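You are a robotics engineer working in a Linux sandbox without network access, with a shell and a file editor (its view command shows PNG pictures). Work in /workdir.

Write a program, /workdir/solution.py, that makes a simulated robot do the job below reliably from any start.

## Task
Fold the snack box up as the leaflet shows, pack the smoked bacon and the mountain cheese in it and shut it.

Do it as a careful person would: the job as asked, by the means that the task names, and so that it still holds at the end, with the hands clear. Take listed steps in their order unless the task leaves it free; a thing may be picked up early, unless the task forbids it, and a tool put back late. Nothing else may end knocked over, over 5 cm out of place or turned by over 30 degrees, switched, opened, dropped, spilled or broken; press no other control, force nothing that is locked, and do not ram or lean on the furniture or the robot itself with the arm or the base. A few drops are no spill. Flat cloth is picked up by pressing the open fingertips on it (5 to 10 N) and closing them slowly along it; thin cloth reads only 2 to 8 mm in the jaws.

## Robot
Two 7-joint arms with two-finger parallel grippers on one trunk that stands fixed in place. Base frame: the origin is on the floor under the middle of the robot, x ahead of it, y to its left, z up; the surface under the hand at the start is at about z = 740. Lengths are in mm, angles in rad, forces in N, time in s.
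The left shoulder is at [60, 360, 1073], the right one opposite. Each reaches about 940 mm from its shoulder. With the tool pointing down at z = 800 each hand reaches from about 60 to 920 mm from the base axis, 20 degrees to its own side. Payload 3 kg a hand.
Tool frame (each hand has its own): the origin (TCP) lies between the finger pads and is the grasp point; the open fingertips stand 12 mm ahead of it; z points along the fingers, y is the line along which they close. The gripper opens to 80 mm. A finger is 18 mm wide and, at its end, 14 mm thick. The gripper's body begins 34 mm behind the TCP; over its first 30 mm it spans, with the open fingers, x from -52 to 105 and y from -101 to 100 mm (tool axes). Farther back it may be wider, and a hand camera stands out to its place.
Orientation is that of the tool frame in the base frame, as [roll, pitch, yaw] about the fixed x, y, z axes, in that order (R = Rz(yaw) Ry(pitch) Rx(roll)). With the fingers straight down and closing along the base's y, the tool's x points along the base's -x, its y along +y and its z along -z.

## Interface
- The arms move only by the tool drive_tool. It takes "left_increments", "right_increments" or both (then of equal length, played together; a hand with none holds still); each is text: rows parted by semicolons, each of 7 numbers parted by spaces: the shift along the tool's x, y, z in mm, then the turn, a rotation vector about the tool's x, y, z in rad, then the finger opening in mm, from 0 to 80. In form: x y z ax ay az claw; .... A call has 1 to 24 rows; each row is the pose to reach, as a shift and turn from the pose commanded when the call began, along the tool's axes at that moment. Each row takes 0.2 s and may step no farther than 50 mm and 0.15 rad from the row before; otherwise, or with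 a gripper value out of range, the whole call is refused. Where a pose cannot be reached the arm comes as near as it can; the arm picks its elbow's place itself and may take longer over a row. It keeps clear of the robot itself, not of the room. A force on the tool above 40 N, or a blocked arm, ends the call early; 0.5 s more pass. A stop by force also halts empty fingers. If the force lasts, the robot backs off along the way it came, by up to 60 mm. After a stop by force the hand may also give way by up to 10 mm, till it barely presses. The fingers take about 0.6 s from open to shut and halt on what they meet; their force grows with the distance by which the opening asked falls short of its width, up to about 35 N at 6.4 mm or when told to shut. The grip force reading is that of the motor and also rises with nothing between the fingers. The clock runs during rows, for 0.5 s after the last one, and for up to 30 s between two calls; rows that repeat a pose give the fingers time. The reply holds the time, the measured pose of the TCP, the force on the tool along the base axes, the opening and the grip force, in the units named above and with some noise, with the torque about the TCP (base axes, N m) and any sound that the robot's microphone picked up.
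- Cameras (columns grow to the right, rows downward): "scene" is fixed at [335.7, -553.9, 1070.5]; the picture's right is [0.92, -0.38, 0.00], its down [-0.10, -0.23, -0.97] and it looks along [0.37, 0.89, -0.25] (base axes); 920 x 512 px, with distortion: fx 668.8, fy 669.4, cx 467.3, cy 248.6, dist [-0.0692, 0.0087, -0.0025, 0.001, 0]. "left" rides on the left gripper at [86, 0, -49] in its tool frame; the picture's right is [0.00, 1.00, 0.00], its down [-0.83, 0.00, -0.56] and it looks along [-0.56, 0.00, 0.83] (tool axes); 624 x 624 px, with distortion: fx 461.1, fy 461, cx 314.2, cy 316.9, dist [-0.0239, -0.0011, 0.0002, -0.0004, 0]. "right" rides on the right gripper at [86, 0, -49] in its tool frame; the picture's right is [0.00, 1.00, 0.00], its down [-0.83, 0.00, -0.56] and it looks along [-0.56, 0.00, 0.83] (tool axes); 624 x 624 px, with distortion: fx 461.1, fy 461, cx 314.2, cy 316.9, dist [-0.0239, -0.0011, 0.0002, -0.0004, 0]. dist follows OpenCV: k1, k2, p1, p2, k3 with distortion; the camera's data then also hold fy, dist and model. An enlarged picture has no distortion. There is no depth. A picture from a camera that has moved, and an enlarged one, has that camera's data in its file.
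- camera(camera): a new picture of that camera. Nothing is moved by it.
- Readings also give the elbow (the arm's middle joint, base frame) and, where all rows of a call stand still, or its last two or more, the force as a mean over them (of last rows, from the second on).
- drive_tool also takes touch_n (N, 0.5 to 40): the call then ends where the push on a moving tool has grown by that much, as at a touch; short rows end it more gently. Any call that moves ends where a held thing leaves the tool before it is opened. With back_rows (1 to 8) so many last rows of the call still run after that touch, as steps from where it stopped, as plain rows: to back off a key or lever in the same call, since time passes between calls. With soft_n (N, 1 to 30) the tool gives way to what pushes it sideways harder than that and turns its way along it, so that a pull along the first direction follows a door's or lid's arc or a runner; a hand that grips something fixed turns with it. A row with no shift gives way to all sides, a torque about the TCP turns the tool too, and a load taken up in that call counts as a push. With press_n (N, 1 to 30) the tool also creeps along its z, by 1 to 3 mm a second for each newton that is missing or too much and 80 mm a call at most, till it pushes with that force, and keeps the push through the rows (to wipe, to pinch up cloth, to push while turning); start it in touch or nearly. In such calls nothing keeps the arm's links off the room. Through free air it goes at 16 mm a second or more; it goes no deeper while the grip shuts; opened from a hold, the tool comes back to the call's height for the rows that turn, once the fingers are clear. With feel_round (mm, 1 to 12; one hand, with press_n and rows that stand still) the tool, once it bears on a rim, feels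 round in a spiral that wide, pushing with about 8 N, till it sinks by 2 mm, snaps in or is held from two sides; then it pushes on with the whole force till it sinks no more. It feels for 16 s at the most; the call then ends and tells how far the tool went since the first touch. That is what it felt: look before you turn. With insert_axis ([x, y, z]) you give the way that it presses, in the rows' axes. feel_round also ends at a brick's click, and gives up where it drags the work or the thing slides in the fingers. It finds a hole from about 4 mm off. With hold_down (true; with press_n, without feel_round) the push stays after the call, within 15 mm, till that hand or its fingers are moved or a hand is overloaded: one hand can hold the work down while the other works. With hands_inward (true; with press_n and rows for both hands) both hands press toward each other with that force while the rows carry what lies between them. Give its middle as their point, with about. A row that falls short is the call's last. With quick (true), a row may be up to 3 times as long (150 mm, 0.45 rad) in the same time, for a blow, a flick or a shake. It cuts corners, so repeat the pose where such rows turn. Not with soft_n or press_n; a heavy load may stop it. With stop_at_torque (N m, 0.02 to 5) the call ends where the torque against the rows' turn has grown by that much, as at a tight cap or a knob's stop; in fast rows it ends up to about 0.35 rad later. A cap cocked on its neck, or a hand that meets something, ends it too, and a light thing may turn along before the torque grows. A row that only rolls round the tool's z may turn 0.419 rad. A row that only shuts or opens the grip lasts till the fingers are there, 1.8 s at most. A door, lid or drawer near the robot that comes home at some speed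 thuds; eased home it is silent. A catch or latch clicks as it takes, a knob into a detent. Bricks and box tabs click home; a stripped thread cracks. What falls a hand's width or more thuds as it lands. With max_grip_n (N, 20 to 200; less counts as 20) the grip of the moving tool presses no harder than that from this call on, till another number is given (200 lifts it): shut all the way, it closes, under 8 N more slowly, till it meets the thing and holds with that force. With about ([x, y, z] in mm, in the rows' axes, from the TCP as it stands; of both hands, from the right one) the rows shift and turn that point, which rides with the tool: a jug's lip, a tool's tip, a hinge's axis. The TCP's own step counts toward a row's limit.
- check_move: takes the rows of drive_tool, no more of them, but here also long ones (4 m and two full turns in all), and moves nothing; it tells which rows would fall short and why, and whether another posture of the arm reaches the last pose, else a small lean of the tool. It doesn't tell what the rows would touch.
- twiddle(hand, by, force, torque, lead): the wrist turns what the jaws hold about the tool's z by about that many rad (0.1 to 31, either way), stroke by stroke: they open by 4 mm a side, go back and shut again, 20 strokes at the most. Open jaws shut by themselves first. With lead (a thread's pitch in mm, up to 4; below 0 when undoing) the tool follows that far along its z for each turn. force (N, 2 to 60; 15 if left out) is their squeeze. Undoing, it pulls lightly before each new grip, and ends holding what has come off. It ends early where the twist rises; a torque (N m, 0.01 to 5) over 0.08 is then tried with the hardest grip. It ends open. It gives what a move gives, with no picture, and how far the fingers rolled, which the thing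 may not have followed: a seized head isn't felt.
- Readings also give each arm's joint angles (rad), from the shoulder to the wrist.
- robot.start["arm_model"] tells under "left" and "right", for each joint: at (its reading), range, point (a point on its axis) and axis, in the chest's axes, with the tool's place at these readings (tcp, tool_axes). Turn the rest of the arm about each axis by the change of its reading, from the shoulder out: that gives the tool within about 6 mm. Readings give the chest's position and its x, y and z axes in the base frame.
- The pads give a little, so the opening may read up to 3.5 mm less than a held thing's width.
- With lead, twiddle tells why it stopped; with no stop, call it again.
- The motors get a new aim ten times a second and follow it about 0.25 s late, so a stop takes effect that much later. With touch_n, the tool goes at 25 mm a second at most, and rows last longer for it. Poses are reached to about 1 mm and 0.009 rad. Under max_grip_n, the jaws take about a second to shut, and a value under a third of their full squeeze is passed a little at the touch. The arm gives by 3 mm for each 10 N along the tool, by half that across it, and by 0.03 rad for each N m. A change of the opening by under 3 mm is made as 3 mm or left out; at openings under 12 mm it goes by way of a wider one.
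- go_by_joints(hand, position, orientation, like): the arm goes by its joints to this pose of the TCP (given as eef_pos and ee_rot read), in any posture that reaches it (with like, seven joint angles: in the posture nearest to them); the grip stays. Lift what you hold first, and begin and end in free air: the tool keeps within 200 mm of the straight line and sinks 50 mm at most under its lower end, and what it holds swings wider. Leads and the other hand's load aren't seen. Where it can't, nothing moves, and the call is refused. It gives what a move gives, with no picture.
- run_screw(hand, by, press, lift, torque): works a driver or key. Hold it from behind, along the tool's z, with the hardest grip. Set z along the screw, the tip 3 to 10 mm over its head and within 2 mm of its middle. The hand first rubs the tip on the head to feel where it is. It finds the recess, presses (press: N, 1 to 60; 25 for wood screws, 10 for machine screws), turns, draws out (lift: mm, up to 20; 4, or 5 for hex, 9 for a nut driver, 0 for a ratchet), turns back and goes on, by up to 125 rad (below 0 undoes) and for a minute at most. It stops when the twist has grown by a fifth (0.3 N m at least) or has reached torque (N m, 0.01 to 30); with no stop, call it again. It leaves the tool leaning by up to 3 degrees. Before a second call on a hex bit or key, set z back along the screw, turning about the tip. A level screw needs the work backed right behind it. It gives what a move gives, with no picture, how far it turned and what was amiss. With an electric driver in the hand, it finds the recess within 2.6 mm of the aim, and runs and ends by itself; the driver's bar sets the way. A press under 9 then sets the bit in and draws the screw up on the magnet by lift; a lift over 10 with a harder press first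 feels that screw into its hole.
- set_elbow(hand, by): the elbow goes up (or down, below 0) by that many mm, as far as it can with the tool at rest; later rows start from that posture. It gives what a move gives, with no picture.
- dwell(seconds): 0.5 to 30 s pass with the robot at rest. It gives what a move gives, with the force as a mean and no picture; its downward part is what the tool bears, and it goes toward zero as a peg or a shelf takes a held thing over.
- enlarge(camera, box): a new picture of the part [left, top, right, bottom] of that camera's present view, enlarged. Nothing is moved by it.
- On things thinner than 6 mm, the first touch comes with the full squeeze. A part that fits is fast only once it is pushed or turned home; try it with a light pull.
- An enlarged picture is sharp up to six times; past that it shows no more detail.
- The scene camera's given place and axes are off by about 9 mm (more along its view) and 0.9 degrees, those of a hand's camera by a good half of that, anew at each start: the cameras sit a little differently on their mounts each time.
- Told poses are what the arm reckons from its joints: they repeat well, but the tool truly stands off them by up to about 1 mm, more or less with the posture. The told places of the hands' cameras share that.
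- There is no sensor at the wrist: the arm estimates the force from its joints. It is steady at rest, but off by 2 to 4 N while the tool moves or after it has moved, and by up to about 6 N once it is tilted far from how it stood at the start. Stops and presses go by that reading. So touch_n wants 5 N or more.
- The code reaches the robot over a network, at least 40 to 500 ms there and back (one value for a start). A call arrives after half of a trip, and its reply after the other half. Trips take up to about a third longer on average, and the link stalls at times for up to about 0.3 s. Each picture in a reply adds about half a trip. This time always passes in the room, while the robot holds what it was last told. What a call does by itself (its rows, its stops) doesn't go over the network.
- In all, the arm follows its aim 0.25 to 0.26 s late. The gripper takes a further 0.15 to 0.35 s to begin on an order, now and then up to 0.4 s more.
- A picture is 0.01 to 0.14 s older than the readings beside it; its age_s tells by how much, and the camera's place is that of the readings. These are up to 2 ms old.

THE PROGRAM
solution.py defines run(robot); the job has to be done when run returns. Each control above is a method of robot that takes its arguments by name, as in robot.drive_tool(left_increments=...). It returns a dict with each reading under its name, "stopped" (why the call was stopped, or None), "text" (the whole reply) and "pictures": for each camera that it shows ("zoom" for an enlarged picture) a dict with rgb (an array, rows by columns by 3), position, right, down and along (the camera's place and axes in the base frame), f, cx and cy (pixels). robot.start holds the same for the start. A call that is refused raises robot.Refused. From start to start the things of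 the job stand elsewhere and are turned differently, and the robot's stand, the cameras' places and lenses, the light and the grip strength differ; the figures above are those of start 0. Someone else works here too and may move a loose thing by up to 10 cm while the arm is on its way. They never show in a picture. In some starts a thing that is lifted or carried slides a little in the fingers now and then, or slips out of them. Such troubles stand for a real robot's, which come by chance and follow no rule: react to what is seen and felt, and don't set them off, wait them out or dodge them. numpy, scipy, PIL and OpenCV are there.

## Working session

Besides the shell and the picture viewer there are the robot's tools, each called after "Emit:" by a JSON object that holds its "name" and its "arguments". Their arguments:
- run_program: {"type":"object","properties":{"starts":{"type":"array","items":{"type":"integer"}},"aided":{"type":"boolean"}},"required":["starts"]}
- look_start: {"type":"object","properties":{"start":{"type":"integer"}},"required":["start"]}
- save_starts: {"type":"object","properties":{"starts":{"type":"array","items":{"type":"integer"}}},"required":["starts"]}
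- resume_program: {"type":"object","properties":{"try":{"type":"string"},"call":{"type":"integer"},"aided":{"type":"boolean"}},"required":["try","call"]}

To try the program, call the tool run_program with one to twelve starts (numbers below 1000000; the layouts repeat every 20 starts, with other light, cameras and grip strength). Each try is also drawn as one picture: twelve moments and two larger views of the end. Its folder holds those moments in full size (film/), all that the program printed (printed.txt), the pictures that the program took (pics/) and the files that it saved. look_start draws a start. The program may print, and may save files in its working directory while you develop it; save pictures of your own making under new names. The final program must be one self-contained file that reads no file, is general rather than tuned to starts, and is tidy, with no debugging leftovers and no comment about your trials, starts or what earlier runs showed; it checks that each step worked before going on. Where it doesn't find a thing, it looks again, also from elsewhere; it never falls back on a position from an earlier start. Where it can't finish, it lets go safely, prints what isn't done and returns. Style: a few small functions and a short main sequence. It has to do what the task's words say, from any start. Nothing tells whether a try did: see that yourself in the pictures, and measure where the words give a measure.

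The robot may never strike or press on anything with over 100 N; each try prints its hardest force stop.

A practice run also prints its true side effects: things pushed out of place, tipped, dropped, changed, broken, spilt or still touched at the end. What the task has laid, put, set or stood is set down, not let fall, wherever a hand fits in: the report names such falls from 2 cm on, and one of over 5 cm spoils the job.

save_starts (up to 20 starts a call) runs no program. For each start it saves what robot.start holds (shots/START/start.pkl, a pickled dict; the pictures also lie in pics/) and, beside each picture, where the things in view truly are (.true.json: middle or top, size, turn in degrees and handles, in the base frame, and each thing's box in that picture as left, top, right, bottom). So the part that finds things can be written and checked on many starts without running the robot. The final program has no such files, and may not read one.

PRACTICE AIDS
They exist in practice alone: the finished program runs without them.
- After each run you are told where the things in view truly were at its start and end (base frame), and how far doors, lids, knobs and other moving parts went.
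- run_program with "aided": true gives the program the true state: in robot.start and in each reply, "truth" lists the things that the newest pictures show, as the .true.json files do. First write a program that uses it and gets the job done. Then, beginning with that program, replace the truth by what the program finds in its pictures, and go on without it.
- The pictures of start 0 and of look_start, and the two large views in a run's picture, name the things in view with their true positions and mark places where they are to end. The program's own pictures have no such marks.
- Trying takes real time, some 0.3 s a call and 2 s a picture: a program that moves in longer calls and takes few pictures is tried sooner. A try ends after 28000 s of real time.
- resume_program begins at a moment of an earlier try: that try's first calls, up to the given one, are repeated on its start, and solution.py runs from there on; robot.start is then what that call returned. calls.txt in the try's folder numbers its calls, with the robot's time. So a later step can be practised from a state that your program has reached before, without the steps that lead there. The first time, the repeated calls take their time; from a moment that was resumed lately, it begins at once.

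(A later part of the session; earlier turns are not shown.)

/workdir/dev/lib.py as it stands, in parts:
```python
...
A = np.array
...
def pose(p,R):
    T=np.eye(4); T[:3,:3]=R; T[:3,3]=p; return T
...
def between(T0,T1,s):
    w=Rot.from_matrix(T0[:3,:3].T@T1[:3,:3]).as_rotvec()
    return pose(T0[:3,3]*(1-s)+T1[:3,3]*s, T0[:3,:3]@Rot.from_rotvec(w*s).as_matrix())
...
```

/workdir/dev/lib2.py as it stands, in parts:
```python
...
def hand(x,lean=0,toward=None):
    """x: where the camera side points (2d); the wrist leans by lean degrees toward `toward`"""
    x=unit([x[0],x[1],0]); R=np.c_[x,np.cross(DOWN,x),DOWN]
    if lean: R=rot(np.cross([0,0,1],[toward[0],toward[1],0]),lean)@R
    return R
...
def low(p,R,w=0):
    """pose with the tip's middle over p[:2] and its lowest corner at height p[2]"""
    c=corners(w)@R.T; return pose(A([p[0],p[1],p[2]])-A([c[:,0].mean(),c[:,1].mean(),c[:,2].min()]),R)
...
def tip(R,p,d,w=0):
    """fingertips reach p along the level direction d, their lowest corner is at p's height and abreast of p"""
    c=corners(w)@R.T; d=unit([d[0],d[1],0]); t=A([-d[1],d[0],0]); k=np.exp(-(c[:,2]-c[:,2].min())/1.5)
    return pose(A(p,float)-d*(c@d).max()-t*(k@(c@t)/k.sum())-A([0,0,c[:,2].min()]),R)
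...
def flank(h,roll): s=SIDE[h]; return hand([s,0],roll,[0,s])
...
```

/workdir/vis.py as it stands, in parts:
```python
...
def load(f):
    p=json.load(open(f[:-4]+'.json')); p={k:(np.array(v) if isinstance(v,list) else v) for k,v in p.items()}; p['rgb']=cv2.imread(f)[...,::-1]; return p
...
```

View /workdir/view/m.png

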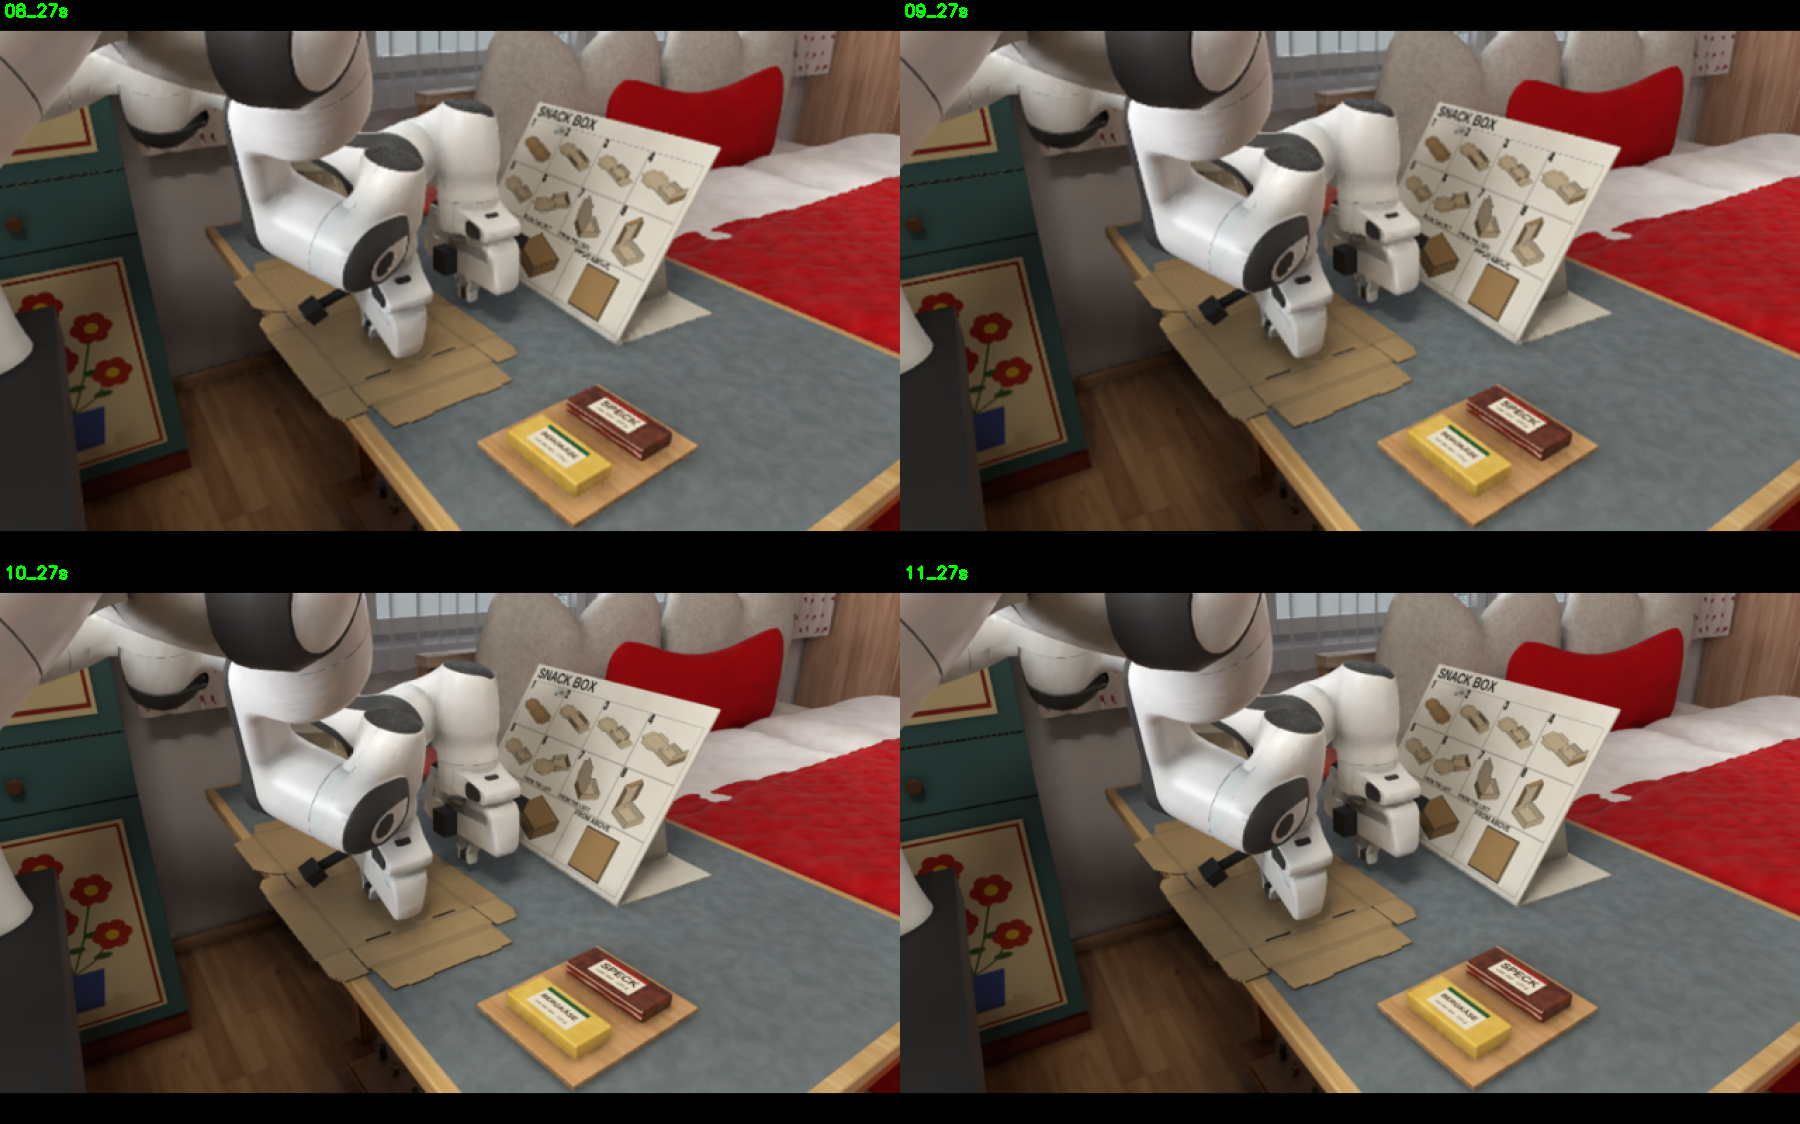

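```bash
cd /workdir && cat > dev/arm.py <<'E'
import numpy as np,pickle
from scipy.spatial.transform import Rotation as Rot
M=pickle.load(open('/workdir/shots/6/start.pkl','rb'))['arm_model']
CH=np.array([0,0,1073.])
def rv(a,t):
    K=np.array([[0,-a[2],a[1]],[a[2],0,-a[0]],[-a[1],a[0],0]]); return np.eye(3)+np.sin(t)*K+(1-np.cos(t))*K@K
class Arm:
    def __init__(s,h):
        m=M[h]; s.h=h; s.q0=np.array(m['at']); s.P=np.array(m['point'])+CH; s.Ax=np.array(m['axis']); s.Ax/=np.linalg.norm(s.Ax,axis=1)[:,None]
        s.lim=np.array(m['range']); s.T0=np.eye(4); s.T0[:3,3]=m['tcp']+CH; s.T0[:3,:3]=Rot.from_matrix(np.array(m['tool_axes']).T).as_matrix()
        P,Ax=s.P,s.Ax; W=P[4]; a5=Ax[4]*np.sign(Ax[4]@(W-P[3])); a6=Ax[5]; z=s.T0[:3,2]
        C=[(0,P[0]-[0,0,320],P[0],65),(2,P[1]-70*Ax[1],P[1]+70*Ax[1],60),(3,P[1],P[2],58),(4,P[3]-55*Ax[3],P[3]+55*Ax[3],58),(4,P[3],W-310*a5,58),(5,W-310*a5,W-225*a5,55),
           (5,W-210*a5+45*a6,W-60*a5+95*a6,34),(5,W+30*a6,W+88*a6,48),(6,W-5*a6,W+20*a6,48),(6,W,P[6],45),(6,P[6]-38*z,P[6]+62*z,45)]
        s.S=[];
        for k,a,b,r in C:
            for t in np.linspace(0,1,max(2,int(np.linalg.norm(b-a)/15)+1)): s.S.append((k,*(a+(b-a)*t),r))
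        t=lambda p: s.T0[:3,:3]@p+s.T0[:3,3]
        H=[(0,y,zz,31) for y in np.linspace(-72,72,11) for zz in (-63,-85)]+[(-34,y,zz,19) for y in (-12,12) for zz in (-60,-80)]+[(90,0,-60,24),(65,0,-72,9),(50,0,-80,9),(40,0,-85,9),(40,0,-128,28)]
        for x,y,zz,r in H: s.S.append((7,*t([x,y,zz]),r))
        s.S=np.array(s.S); s.k=s.S[:,0].astype(int)
    def fk(s,q):
        Ts=[np.eye(4)]
        for i in range(7):
            R=rv(s.Ax[i],q[i]-s.q0[i]); D=np.eye(4); D[:3,:3]=R; D[:3,3]=s.P[i]-R@s.P[i]; Ts.append(Ts[-1]@D)
        return np.array(Ts)
    def tool(s,q): return s.fk(q)[7]@s.T0
    def swivel(s,q,Ts=None):
        Ts=s.fk(q) if Ts is None else Ts; e=Ts[3,:3,:3]@s.P[3]+Ts[3,:3,3]-s.P[0]; w=Ts[4,:3,:3]@s.P[4]+Ts[4,:3,3]-s.P[0]
        w/=np.linalg.norm(w); l=np.cross([0,0,1],w); l/=np.linalg.norm(l); return np.degrees(np.arctan2(e@l,e@np.cross(w,l)))
    def ik(s,G,q,sw=None,it=60):
        q=q.copy()
        for n in range(it):
            Ts=s.fk(q); T=Ts[7]@s.T0
            e=np.r_[(G[:3,3]-T[:3,3])/300,Rot.from_matrix(G[:3,:3]@T[:3,:3].T).as_rotvec()]
            a=np.einsum('kij,kj->ki',Ts[:7,:3,:3],s.Ax); p=np.einsum('kij,kj->ki',Ts[:7,:3,:3],s.P)+Ts[:7,:3,3]
            J=np.c_[np.cross(a,T[:3,3]-p)/300,a].T
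            if sw is not None:
                s0=s.swivel(q,Ts); g=np.array([(s.swivel(q+1e-4*np.eye(7)[i])-s0)/1e-4 if i<4 else 0 for i in range(7)])*np.pi/180
                J=np.r_[J,.1*g[None]]; e=np.r_[e,.1*np.radians(sw-s0)]
            if np.abs(e).max()<3e-4: break
            d=J.T@np.linalg.solve(J@J.T+1e-4*np.eye(len(e)),e); d*=min(1,.25/np.abs(d).max())
            q=np.clip(q+d,s.lim[:,0],s.lim[:,1])
        T=s.tool(q); return q,np.linalg.norm(G[:3,3]-T[:3,3])+300*Rot.from_matrix(G[:3,:3]@T[:3,:3].T).magnitude()
    def spheres(s,q):
        Ts=s.fk(q)[s.k]; return np.einsum('kij,kj->ki',Ts[:,:3,:3],s.S[:,1:4])+Ts[:,:3,3],s.S[:,4]
ARM={h:Arm(h) for h in ('left','right')}
def clear(ql,qr):
    a,ra=ARM['left'].spheres(ql); b,rb=ARM['right'].spheres(qr); D=np.linalg.norm(a[:,None]-b[None],axis=2)-ra[:,None]-rb[None]
    i,j=np.unravel_index(D.argmin(),D.shape); return D[i,j],ARM['left'].k[i],ARM['right'].k[j]
E
cat > dev/t1.py <<'E'
import sys; sys.path.insert(0,'/workdir/dev')
exec(open('/workdir/dev/lib.py').read()); exec(open('/workdir/dev/lib2.py').read())
from arm import *
def solve(h,T,sw=0):
    a=ARM[h]; q=a.q0; T0=a.tool(q)
    for s in np.linspace(0,1,7)[1:]: q,e=a.ik(between(T0,T,s),q,sw)
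    return q,e
BOX={'s6':(575,115),'s0':(595,255),'s8':(410,290),'s9':(570,55),'s12':(430,60),'s17':(610,145)}
def test(name,L,R,dy=0,dx=0):
    o=[]
    for n,b in BOX.items():
        B=pose([b[0]+dx,b[1]+dy,740],np.eye(3)); ql,el=solve('left',B@L); qr,er=solve('right',B@R); c=clear(ql,qr)
        o.append('%s %4.0f(%d%d) %.2f/%.2f%s'%(n,*c,ql[3],qr[3],' FAIL %.0f %.0f'%(el,er) if el+er>2 else ''))
    print(name.ljust(14),' | '.join(o))
if __name__=='__main__':
    RP=lambda l,az=0: hand([np.sin(np.radians(az)),np.cos(np.radians(az))],l,[-np.sin(np.radians(az)),-np.cos(np.radians(az))])
    LP=lambda l: hand([0,-1],l,[0,1])
    test('failed one',tip(hand([1,0]),[145,0,10],[-1,0]),tip(flank('right',20),[0,0,0],[1,0]))
    test('e2 top',tip(hand([0,1],11,[-1,0]),[-60,15,28],[1,0]),low([40,-35,0],RP(35),70))
    for l in (0,15): test('far lift %d'%l,tip(hand([-1,0],l,[0,1]),[115,10,30],[-1,0]),low([0,-30,0],RP(35),70))
    test('far lift P',tip(LP(30),[115,10,30],[-1,0]),low([0,-30,0],RP(35),70))
    test('near lift R',low([0,30,0],LP(35),70),tip(RP(30),[-115,0,30],[1,0]))
    test('near lift0 R',low([0,30,0],LP(35),70),tip(RP(30),[-145,0,-8],[1,0]))
    test('pair PP',tip(LP(35),[60,15,25],[-1,0]),tip(RP(35),[-60,-15,25],[1,0]))
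    test('pair DP',tip(hand([-1,0],20,[0,1]),[60,20,25],[-1,0]),tip(RP(35),[-60,-20,25],[1,0]))
E
python3 dev/t1.py
```

```text
failed one     s6    9(77) 1.46/1.68 FAIL 422 0 | s0   12(77) 1.55/1.00 FAIL 362 0 | s8   14(77) 2.33/1.55 FAIL 343 0 | s9    8(77) 1.35/1.85 FAIL 446 0 | s12    8(77) 1.98/2.16 FAIL 466 0 | s17   10(77) 1.31/1.46 FAIL 406 0
e2 top         s6    5(77) 2.44/1.65 | s0    5(77) 2.54/1.13 | s8  -15(55) 2.72/1.62 | s9    5(77) 2.36/1.79 | s12    5(77) 2.62/2.14 | s17    5(77) 2.40/1.45
far lift 0     s6  -11(77) 1.65/1.76 | s0  -11(77) 1.72/1.30 | s8  -11(77) 2.45/1.67 | s9  -11(77) 1.55/1.90 | s12  -11(77) 2.11/2.21 | s17  -10(77) 1.52/1.58
far lift 15    s6  -10(77) 1.69/1.76 | s0  -10(77) 1.72/1.30 | s8  -10(77) 2.41/1.67 | s9  -10(77) 1.62/1.90 | s12  -10(77) 2.14/2.21 | s17   -9(77) 1.56/1.58
far lift P     s6   15(77) 1.68/1.76 | s0   15(77) 1.67/1.30 | s8   15(77) 2.34/1.67 | s9   15(77) 1.62/1.90 | s12   15(77) 2.11/2.21 | s17   15(77) 1.55/1.58
near lift R    s6   10(77) 2.11/2.03 | s0   10(77) 2.11/1.61 | s8   10(77) 2.63/1.81 | s9   10(77) 2.07/2.17 | s12   10(77) 2.42/2.35 | s17   10(77) 2.03/1.89
near lift0 R   s6   41(77) 2.11/2.02 | s0   41(77) 2.11/1.62 | s8   23(25) 2.63/1.75 | s9   41(77) 2.07/2.16 | s12   21(55) 2.42/2.32 | s17   41(77) 2.03/1.89
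pair PP        s6   36(77) 1.88/1.94 | s0   36(77) 1.87/1.51 | s8   36(77) 2.47/1.75 | s9   36(77) 1.84/2.08 | s12   36(77) 2.26/2.33 | s17   36(77) 1.78/1.78
pair DP        s6   18(77) 1.92/1.95 | s0   18(77) 1.94/1.53 | s8   18(77) 2.54/1.76 | s9   18(77) 1.86/2.09 | s12    2(65) 2.29/2.34 | s17   18(77) 1.82/1.80
```

```bash
cd /workdir && cat > dev/t2.py <<'E'
from t1 import *
RP=lambda l,az=0: hand([np.sin(np.radians(az)),np.cos(np.radians(az))],l,[-np.sin(np.radians(az)),-np.cos(np.radians(az))])
LP=lambda l: hand([0,-1],l,[0,1])
np.set_printoptions(precision=2)
for n,b in BOX.items():
    B=pose([b[0],b[1],740],np.eye(3))
    for nm,h,T in (('Lfar','left',tip(LP(35),[145,10,0],[-1,0])),('Lnear','left',tip(LP(35),[-115,130,27],[-1,0])),('Llid','left',tip(LP(35),[0,380,0],[-1,0])),('Rnear','right',tip(RP(35),[-145,0,-8],[1,0])),('Rfarear','right',tip(RP(35),[110,-120,27],[1,0])),('Rlid','right',low([-20-20,200-137,0],RP(35,10),30))):
        q,e=solve(h,B@T); print(n,nm,q,'%.0f'%e)
E
cd dev && python3 t2.py
```

```text
s6 Lfar [0.25 0.95 0.   1.5  0.93 0.77 1.1 ] 0
s6 Lnear [0.16 0.36 0.   2.5  1.32 0.62 0.5 ] 0
s6 Llid [-0.38  0.68  0.    1.97  0.75  0.9   0.59] 0
s6 Rnear [ 0.95  0.69 -0.    2.02  1.79  0.35  0.8 ] 0
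s6 Rfarear [0.46 0.84 0.   1.64 1.04 0.64 1.18] 0
s6 Rlid [ 0.88  0.89 -0.    1.65  1.4   0.29  1.32] 0
s0 Lfar [0.03 0.96 0.   1.47 0.83 0.89 1.  ] 0
s0 Lnear [-0.2   0.4   0.    2.42  0.98  0.74  0.49] 0
s0 Llid [-0.59  0.87  0.    1.59  0.56  1.12  0.62] 0
s0 Rnear [ 1.06  0.93 -0.    1.61  1.37  0.29  1.35] 0
s0 Rfarear [ 0.61  1.1  -0.    1.19  0.86  0.67  1.53] 0
s0 Rlid [ 0.94  1.23 -0.    1.09  0.78  0.37  2.02] 0
s8 Lfar [0.   0.58 0.   2.19 1.09 0.7  0.6 ] 0
s8 Lnear [-0.41  0.15 -0.02  2.87  1.    0.67  0.17] 0
s8 Llid [-0.82  0.62 -0.    2.08  0.49  0.98  0.36] 0
s8 Rnear [ 1.38  0.87 -0.    1.7   1.82  0.12  1.15] 0
s8 Rfarear [ 0.88  0.78 -0.    1.76  1.31  0.39  1.25] 0
s8 Rlid [ 1.23  1.04 -0.    1.45  1.09  0.11  1.93] 0
s9 Lfar [0.33 0.98 0.   1.45 0.94 0.73 1.18] 0
s9 Lnear [0.31 0.37 0.   2.47 1.44 0.58 0.53] 0
s9 Llid [-0.27  0.64  0.    2.06  0.84  0.83  0.59] 0
s9 Rnear [0.87 0.61 0.   2.17 1.87 0.4  0.64] 0
s9 Rfarear [0.38 0.77 0.   1.75 1.06 0.66 1.07] 0
s9 Rlid [ 0.82  0.79 -0.    1.81  1.55  0.32  1.1 ] 0
s12 Lfar [0.44 0.69 0.   1.98 1.29 0.57 0.85] 0
s12 Lnear [0.45 0.18 0.01 2.81 1.82 0.56 0.25] 0
s12 Llid [-0.35  0.43 -0.    2.47  0.95  0.72  0.34] 0
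s12 Rnear [ 1.11  0.5  -0.    2.35  2.38  0.38  0.34] 0
s12 Rfarear [0.52 0.53 0.   2.18 1.42 0.53 0.79] 0
s12 Rlid [ 1.02  0.65 -0.    2.04  2.11  0.25  0.7 ] 0
s17 Lfar [0.18 1.03 0.   1.34 0.85 0.85 1.15] 0
s17 Lnear [0.07 0.41 0.   2.4  1.19 0.66 0.55] 0
s17 Llid [-0.42  0.77  0.    1.79  0.69  0.98  0.65] 0
s17 Rnear [ 0.93  0.76 -0.    1.88  1.62  0.35  0.97] 0
s17 Rfarear [ 0.47  0.96 -0.    1.43  0.94  0.69  1.31] 0
s17 Rlid [ 0.86  0.99 -0.    1.48  1.17  0.33  1.53] 0
```

```bash
cd /workdir && cat > dev/t2.py <<'E'
from t1 import *
RP=lambda l,az=0: hand([np.sin(np.radians(az)),np.cos(np.radians(az))],l,[-np.sin(np.radians(az)),-np.cos(np.radians(az))])
LP=lambda l: hand([0,-1],l,[0,1])
def lowz(h,T,sw=0):
    o=[]
    for n,b in BOX.items():
        q,e=solve(h,pose([b[0],b[1],740],np.eye(3))@T,sw); p,r=ARM[h].spheres(q); k=(ARM[h].k>2)&(ARM[h].k<7); o.append((p[k,2]-r[k]).min()-740)
    return A(o)
for l in (15,25,35):
  for sw in (0,25): print(l,sw,lowz('left',tip(LP(l),[145,10,0],[-1,0]),sw),lowz('left',tip(LP(l),[0,30,0],[-1,0]),sw),lowz('right',tip(RP(l+5),[-145,0,0],[-1,0]),-sw))
for l,r in ((20,40),(25,40),(25,35)):
    print(l,r)
    test('far lift P',tip(LP(l),[115,20,35],[-1,0]),low([-10,-20,0],RP(r),70))
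    test('near lift R',low([20,20,0],LP(l),70),tip(RP(r),[-115,-20,30],[1,0]))
    test('near lift0 R',low([20,20,0],LP(l),70),tip(RP(r),[-145,-20,-8],[1,0]))
    test('pair PP',tip(LP(l),[60,20,25],[-1,0]),tip(RP(r),[-60,-20,25],[1,0]))
E
cd dev && python3 t2.py
```

```text
15 0 [5.6 5.6 5.7 5.6 5.6 5.6] [5.6 5.6 5.6 5.6 5.6 5.6] [5.1 5.1 5.1 5.1 5.1 5.1]
15 25 [5.7 5.7 5.7 5.6 5.6 5.6] [5.6 5.7 5.6 5.6 5.7 5.7] [5.1 5.1 5.1 5.1 5.2 5.1]
25 0 [4.1 4.1 4.1 4.1 4.2 4.1] [4.2 4.1 4.1 4.2 4.1 4.1] [2.8 2.8 2.8 2.8 2.8 2.8]
25 25 [4.2 4.2 4.2 4.2 4.2 4.1] [4.1 4.2 4.1 4.2 4.1 4.2] [2.8 2.8 2.9 2.8 2.8 2.8]
35 0 [1.1 1.1 1.1 1.2 1.1 1.2] [1.1 1.1 1.1 1.1 1.1 1.1] [-0.9 -0.9 -0.9 -0.9 -0.9 -0.9]
35 25 [1.2 1.2 1.1 1.2 1.2 1.2] [1.1 1.1 1.1 1.2 1.1 1.1] [-0.9 -0.8 -0.9 -0.9 -0.9 -0.9]
20 40
far lift P     s6   21(77) 1.70/1.77 | s0   21(77) 1.70/1.31 | s8   21(77) 2.38/1.65 | s9   21(77) 1.64/1.91 | s12   21(77) 2.15/2.23 | s17   21(77) 1.56/1.59
near lift R    s6   25(77) 2.07/2.08 | s0   25(77) 2.09/1.67 | s8   22(57) 2.62/1.80 | s9   25(77) 2.01/2.22 | s12   25(77) 2.37/2.45 | s17   25(77) 1.99/1.94
near lift0 R   s6   47(65) 2.07/2.08 | s0   52(77) 2.09/1.66 | s8   36(55) 2.62/1.76 | s9   48(65) 2.01/2.23 | s12   27(65) 2.37/2.45 | s17   52(77) 1.99/1.94
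pair PP        s6   29(77) 1.91/1.95 | s0   29(77) 1.92/1.53 | s8   29(77) 2.52/1.75 | s9   29(77) 1.85/2.09 | s12   25(65) 2.28/2.36 | s17   29(77) 1.80/1.80
25 40
far lift P     s6   24(77) 1.70/1.77 | s0   24(77) 1.69/1.31 | s8   24(77) 2.36/1.65 | s9   24(77) 1.64/1.91 | s12   24(77) 2.14/2.23 | s17   24(77) 1.56/1.59
near lift R    s6   29(77) 2.06/2.08 | s0   29(77) 2.08/1.67 | s8   29(77) 2.61/1.80 | s9   29(77) 2.01/2.22 | s12   29(77) 2.36/2.45 | s17   29(77) 1.97/1.94
near lift0 R   s6   57(77) 2.06/2.08 | s0   57(77) 2.08/1.66 | s8   47(55) 2.61/1.76 | s9   56(65) 2.01/2.23 | s12   40(65) 2.36/2.45 | s17   57(77) 1.97/1.94
pair PP        s6   33(77) 1.90/1.95 | s0   33(77) 1.91/1.53 | s8   33(77) 2.51/1.75 | s9   33(77) 1.85/2.09 | s12   32(65) 2.27/2.36 | s17   33(77) 1.80/1.80
25 35
far lift P     s6   19(77) 1.70/1.77 | s0   19(77) 1.69/1.30 | s8   19(77) 2.36/1.66 | s9   19(77) 1.64/1.91 | s12   19(77) 2.14/2.21 | s17   19(77) 1.56/1.59
near lift R    s6   26(77) 2.06/2.07 | s0   26(77) 2.08/1.67 | s8   25(57) 2.61/1.82 | s9   26(77) 2.01/2.21 | s12   24(65) 2.36/2.42 | s17   26(77) 1.97/1.93
near lift0 R   s6   51(65) 2.06/2.07 | s0   52(77) 2.08/1.67 | s8   50(55) 2.61/1.76 | s9   43(65) 2.01/2.21 | s12   23(65) 2.36/2.41 | s17   52(77) 1.97/1.93
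pair PP        s6   29(77) 1.90/1.95 | s0   29(77) 1.91/1.53 | s8   29(77) 2.51/1.76 | s9   29(77) 1.85/2.09 | s12   17(65) 2.27/2.34 | s17   29(77) 1.80/1.80
```

```bash
cd /workdir; ls; cat dev/lib.py; cat dev/lib2.py; cat dev/e5.py
```

```text
dev
geo.py
lay.py
mont.py
pics
runs
shots
solution.py
start0
tab.py
view
vis.py
import numpy as np, cv2
from scipy.spatial.transform import Rotation as Rot, Slerp
np.set_printoptions(precision=1, suppress=True, linewidth=200)
A = np.array
def unit(v): v=A(v,float); return v/np.linalg.norm(v)
def rot(axis,deg): return Rot.from_rotvec(unit(axis)*np.radians(deg)).as_matrix()
def pose(p,R):
    T=np.eye(4); T[:3,:3]=R; T[:3,3]=p; return T
def axes(z,y):
    z=unit(z); y=A(y,float); y=unit(y-z*(y@z)); return np.c_[np.cross(y,z),y,z]
def inv(T): return np.linalg.inv(T)
def at(T,p): return A(p,float)@T[:3,:3].T+T[:3,3]
def between(T0,T1,s):
    w=Rot.from_matrix(T0[:3,:3].T@T1[:3,:3]).as_rotvec()
    return pose(T0[:3,3]*(1-s)+T1[:3,3]*s, T0[:3,:3]@Rot.from_rotvec(w*s).as_matrix())
def gap(T0,T1):
    return np.linalg.norm(T0[:3,3]-T1[:3,3]), Rot.from_matrix(T0[:3,:3].T@T1[:3,:3]).magnitude()
class Rig:
    def __init__(s,robot):
        s.robot=robot; s.r=robot.start; s.cmd={}; s.grip={}
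        for h in ('left','right'): s.cmd[h]=s.meas(h); s.grip[h]=min(80.,max(0.,s.r[h+'_grip_width']))
    def meas(s,h): return pose(s.r[h+'_eef_pos'],Rot.from_euler('xyz',s.r[h+'_ee_rot']).as_matrix())
    def force(s,h): return A(s.r[h+'_contact_force'])
    def sync(s,h): s.cmd[h]=s.meas(h)
    def rows(s,h,way,step,turn):
        out=[]; T=s.cmd[h]; g=s.grip[h]
        for w in way:
            T1,g1=w if isinstance(w,tuple) else (w,g)
            if T1 is None: T1=T
            d,a=gap(T,T1); n=max(1,int(np.ceil(max(d/step,a/turn)-1e-6)))
            out+=[(between(T,T1,(k+1)/n),g+(g1-g)*(k+1)/n) for k in range(n)]
            T,g=T1,g1
        return out
    def check(s,**kw):
        args={}
        for h,way in kw.items():
            Ti=inv(s.cmd[h]); args[h+'_increments']='; '.join(' '.join('%.4f'%v for v in [*(Ti@T)[:3,3],*Rot.from_matrix((Ti@T)[:3,:3]).as_rotvec(),s.grip[h]]) for T in way)
        return s.robot.check_move(**args)
    def move(s,step=40,turn=.14,verbose=True,**kw):
        R={h:s.rows(h,kw.pop(h),step,turn) for h in ('left','right') if h in kw}
        n=max(map(len,R.values()))
        for r in R.values(): r+=[r[-1]]*(n-len(r))
        for k in range(0,n,24):
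            args={}
            for h,r in R.items():
                Ti=inv(s.cmd[h]); t=[]
                for T,g in r[k:k+24]:
                    D=Ti@T; t.append(' '.join('%.4f'%v for v in [*D[:3,3],*Rot.from_matrix(D[:3,:3]).as_rotvec(),g]))
                args[h+'_increments']='; '.join(t)
            s.r=s.robot.drive_tool(**args,**kw)
            for h,r in R.items(): s.cmd[h],s.grip[h]=r[k:k+24][-1]
            if verbose:
                for h in R:
                    d,a=gap(s.cmd[h],s.meas(h))
                    print('  t%.1f %s err'%(s.r['t'],h[0]),s.meas(h)[:3,3]-s.cmd[h][:3,3],'%.3f F'%a,s.force(h),'w',s.r[h+'_grip_width'],(s.r['stopped'] or '')[:60])
            odd=[l for l in s.r['text'].split('\n') if not l.startswith(('t:','left_','right_','chest','left joints allow','right joints allow','stopped','stops so far'))]
            if odd: print('  !!',odd)
            if any('out of reach' in l or 'short' in l for l in odd): raise Exception('short')
            if s.r['stopped']:
                for h in R: s.sync(h)
                return False
        return True
def truth(r): return {t['name'].replace('snack box ',''):t for t in r.get('truth',[])}
def box_from_truth(T):
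    b=T['snack box']; y=np.radians(b['yaw'])
    return pose([b['centre'][0],b['centre'][1],740],rot([0,0,1],b['yaw']))
def angles(r): return {n:t['now'] for n,t in truth(r).items() if 'now' in t}
def box_from_truth(T):
    b=T['snack box']; yaw=b['yaw']
    P=[];Q=[]
    for n,q in (('left side',(-91.5,0)),('right side',(91.5,0)),('front wall',(0,-96.5)),('back wall',(0,96.5))):
        if n in T: P.append(T[n]['pivot'][:2]); Q.append(q)
    P.append(b['centre'][:2]); Q.append((0,0))
    if 'lid' in T and abs(T['back wall']['now'] if 'back wall' in T else 9)<5: P.append(T['lid']['pivot'][:2]); Q.append((0,144.5))
    if 'lid' in T and abs(T['lid']['now'])<5 and abs(T['back wall']['now'] if 'back wall' in T else 9)<5: P.append(T['lid']['centre'][:2]); Q.append((0,236.3))
    P=A(P,float);Q=A(Q,float)
    if len(P)>=3:
        p=P-P.mean(0);q=Q-Q.mean(0); y=np.degrees(np.arctan2((q[:,0]*p[:,1]-q[:,1]*p[:,0]).sum(),(p*q).sum()))
        yaw=np.clip(y,yaw-.5,yaw+.5)
    R=rot([0,0,1],yaw); c=(P-Q@R[:2,:2].T).mean(0)
    return pose([c[0],c[1],740],R)
DOWN=A([0,0,-1.])
def hand(x,lean=0,toward=None):
    """x: where the camera side points (2d); the wrist leans by lean degrees toward `toward`"""
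    x=unit([x[0],x[1],0]); R=np.c_[x,np.cross(DOWN,x),DOWN]
    if lean: R=rot(np.cross([0,0,1],[toward[0],toward[1],0]),lean)@R
    return R
def corners(w): return A([[x,y,12] for x in (-9,9) for y in (-w/2-14,w/2+14)])
def low(p,R,w=0):
    """pose with the tip's middle over p[:2] and its lowest corner at height p[2]"""
    c=corners(w)@R.T; return pose(A([p[0],p[1],p[2]])-A([c[:,0].mean(),c[:,1].mean(),c[:,2].min()]),R)
def lead(p,R,d,w=0):
    """pose whose tip edge that leads along d is at p"""
    c=corners(w)@R.T; k=np.argsort(-(c@A([d[0],d[1],0])))[:2]; return pose(A(p,float)-c[k].mean(0),R)
class X:
    def __init__(s,robot):
        s.robot=robot; s.g=Rig(robot); s.T={}; s.B=None; s.st('start')
    def st(s,tag,pic=None):
        g=s.g
        if pic: g.r={**g.r,**s.robot.camera(camera=pic)}
        T=truth(g.r)
        if 'snack box' in T: s.B=box_from_truth(T)
        s.T.update(T)
        b=T.get('snack box',{})
        print('%5.0f'%g.r.get('t',0),tag,{k:round(v) for k,v in angles(g.r).items() if abs(v)>1.5},s.B[:2,3] if s.B is not None else '',b.get('yaw'),'tilt',b.get('tilt'),g.force('left'),g.force('right'))
    def ang(s,n): return s.T[n]['now']
    def go(s,verbose=False,**kw):
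        for h in ('left','right'):
            if h in kw: kw[h]=[(None if w[0] is None else s.B@w[0],w[1]) if isinstance(w,tuple) else None if w is None else s.B@w for w in kw[h]]
        ok=s.g.move(verbose=verbose,**kw)
        if not ok: print('   STOP',s.g.r['stopped'])
        return ok
    def now(s,h): return inv(s.B)@s.g.cmd[h]
    def up(s,h,dz):
        T=s.now(h).copy(); T[2,3]+=dz; return T
def shifted(T,d):
    T=T.copy(); T[:3,3]+=d; return T
def drag(x,G,vl=200,vr=-60):
    RH=hand([0,1],25,[0,-1]); RL=hand([-1,0],15,[0,1])
    H=lambda z: low([0,vr,z],RH,0); L=lambda z: low([0,vl,z],RL,0)
    B0=x.B.copy()
    x.go(right=[(H(100),0),H(12)],left=[(L(100),0),L(12)])
    x.go(right=[H(-4)],left=[L(-4)],step=4); x.st('press')
    n=int(max(np.linalg.norm(at(G,p)-at(B0,p)) for p in ([0,vl,0],[0,vr,0]))/6)+1
    S=[inv(B0)@between(B0,G,(k+1)/n) for k in range(n)]
    x.go(right=[s@H(-4) for s in S],left=[s@L(-4) for s in S]); x.st('dragged')
    x.go(right=[x.up('right',30)],left=[x.up('left',30)],step=10); x.st('up')

def tip(R,p,d,w=0):
    """fingertips reach p along the level direction d, their lowest corner is at p's height and abreast of p"""
    c=corners(w)@R.T; d=unit([d[0],d[1],0]); t=A([-d[1],d[0],0]); k=np.exp(-(c[:,2]-c[:,2].min())/1.5)
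    return pose(A(p,float)-d*(c@d).max()-t*(k@(c@t)/k.sum())-A([0,0,c[:,2].min()]),R)
SIDE={'left':1,'right':-1}
def flank(h,roll): s=SIDE[h]; return hand([s,0],roll,[0,s])
def hold(x,h,R,p,w=0,deep=10):
    H=lambda z: tip(R,[p[0],p[1],z],[1,0],w) if w==0 else low([p[0],p[1],z],R,w)
    T=x.now(h); top=max(T[2,3],H(75)[2,3])
    x.go(**{h:[(shifted(T,[0,0,top-T[2,3]]),x.g.grip[h]),(shifted(H(75),[0,0,top-H(75)[2,3]]),w),H(12)]})
    x.go(**{h:[H(3-deep)]},step=4); x.st('hold')
def lift(x,h,R,hinge,out,depth,z0,pre,top=58):
    hinge=A([*hinge,0.]); out=A([*out,0.]); Z=A([0,0,1.])
    P=lambda r,z: tip(R,hinge+out*r+Z*z,-out)
    x.go(**{h:[(P(depth+6,70),0),P(depth+4,10)]})
    x.go(**{h:[P(depth+4,z0)]},step=4)
    x.go(**{h:[P(depth-pre,z0)]},step=4); x.st('pushed')
    ts=np.radians(np.arange(4,top+1,4*48/depth))
    x.go(**{h:[P(depth*np.cos(t)-pre,depth*np.sin(t)+z0) for t in ts]}); x.st('lifted')
    x.go(**{h:[P(depth+6,depth*.55)]},step=8); x.st('free')
def pair(x,half,depth,v,a0,top=143,hold=0):
    def Q(h,a):
        t=np.radians(a); roll=np.interp(a,[20,90],[10,20]); s=SIDE[h]
        if a<=90: r,z=depth*np.cos(t)+1.5*np.sin(t)-3*np.sin(t),max(3,depth*np.sin(t)-12)
        else: r,z=(depth-11)*np.cos(t)+1.5*np.sin(t)-3*np.sin(t),1.5+(depth-13)*np.sin(t)+1.5*np.cos(t)
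        return tip(flank(h,roll),[s*(half+r),v,z],[-s,0])
    both=lambda f: {h:f(h) for h in SIDE}
    S=lambda h,z: shifted(Q(h,a0),[SIDE[h]*12,0,z])
    x.go(**both(lambda h:[x.up(h,max(0,S(h,60)[2,3]-x.now(h)[2,3])),(S(h,60),0),S(h,0)]))
    for rng in (np.arange(a0,91,6),list(np.arange(96,top,6))+[top,top]):
        x.go(**both(lambda h:[Q(h,a) for a in rng]),step=10); x.st('to %d'%rng[-1])
    if hold: x.g.r=x.robot.dwell(seconds=hold); x.st('held')
    x.go(**both(lambda h:[Q(h,a) for a in np.arange(top,60,-10)])); x.st('rest')
    x.go(**both(lambda h:[x.up(h,70)]))
def ear(x,h,su,sv,R,top=145,z=27):
    hinge=A([su*91.5,sv*93.1,z]); c=corners(0)@R.T
    def P(a,off=0):
        t=np.radians(a); e=A([-su*np.sin(t),sv*np.cos(t),0]); n=A([su*np.cos(t),sv*np.sin(t),0]); m=c.mean(0)
        p=hinge+38*e+n*(1.5+off+((m-c)@n).max())
        return pose(p-A([m[0],m[1],c[:,2].min()]),R)
    x.go(**{h:[(shifted(P(-20,10),[0,0,50]),0),P(-20,10)]})
    x.go(**{h:[P(a) for a in list(np.arange(-10,top,10))+[top,top]]}); x.st('ear top')
    x.go(**{h:[P(a) for a in np.arange(top,top-80,-15)]+[shifted(P(top-75),[0,0,50])]}); x.st('ear rest')
def run(robot):
    x=X(robot)
    drag(x,pose([560,115,740],np.eye(3)))
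    x.go(left=[x.up('left',60)],right=[x.up('right',60)])
    x.go(left=[low([60,150,120],hand([0,1])),low([150,60,100],hand([1,0]))],right=[low([-60,-60,100],flank('right',20))])
    hold(x,'right',flank('right',20),(0,0))
    lift(x,'left',flank('left',0),(91.5,0),(1,0),47.5,-1.5,12)
    x.go(left=[x.up('left',50)],right=[x.up('right',70),tip(flank('right',10),[-150,0,70],[1,0])]); x.st('far')
    hold(x,'left',flank('left',20),(15,0))
    lift(x,'right',flank('right',10),(-91.5,0),(-1,0),47.5,-8,10)
    x.go(left=[x.up('left',70)]); x.st('near')
    pair(x,91.5,47.5,0,25,top=140,hold=5)
    x.st('sides','scene')
```

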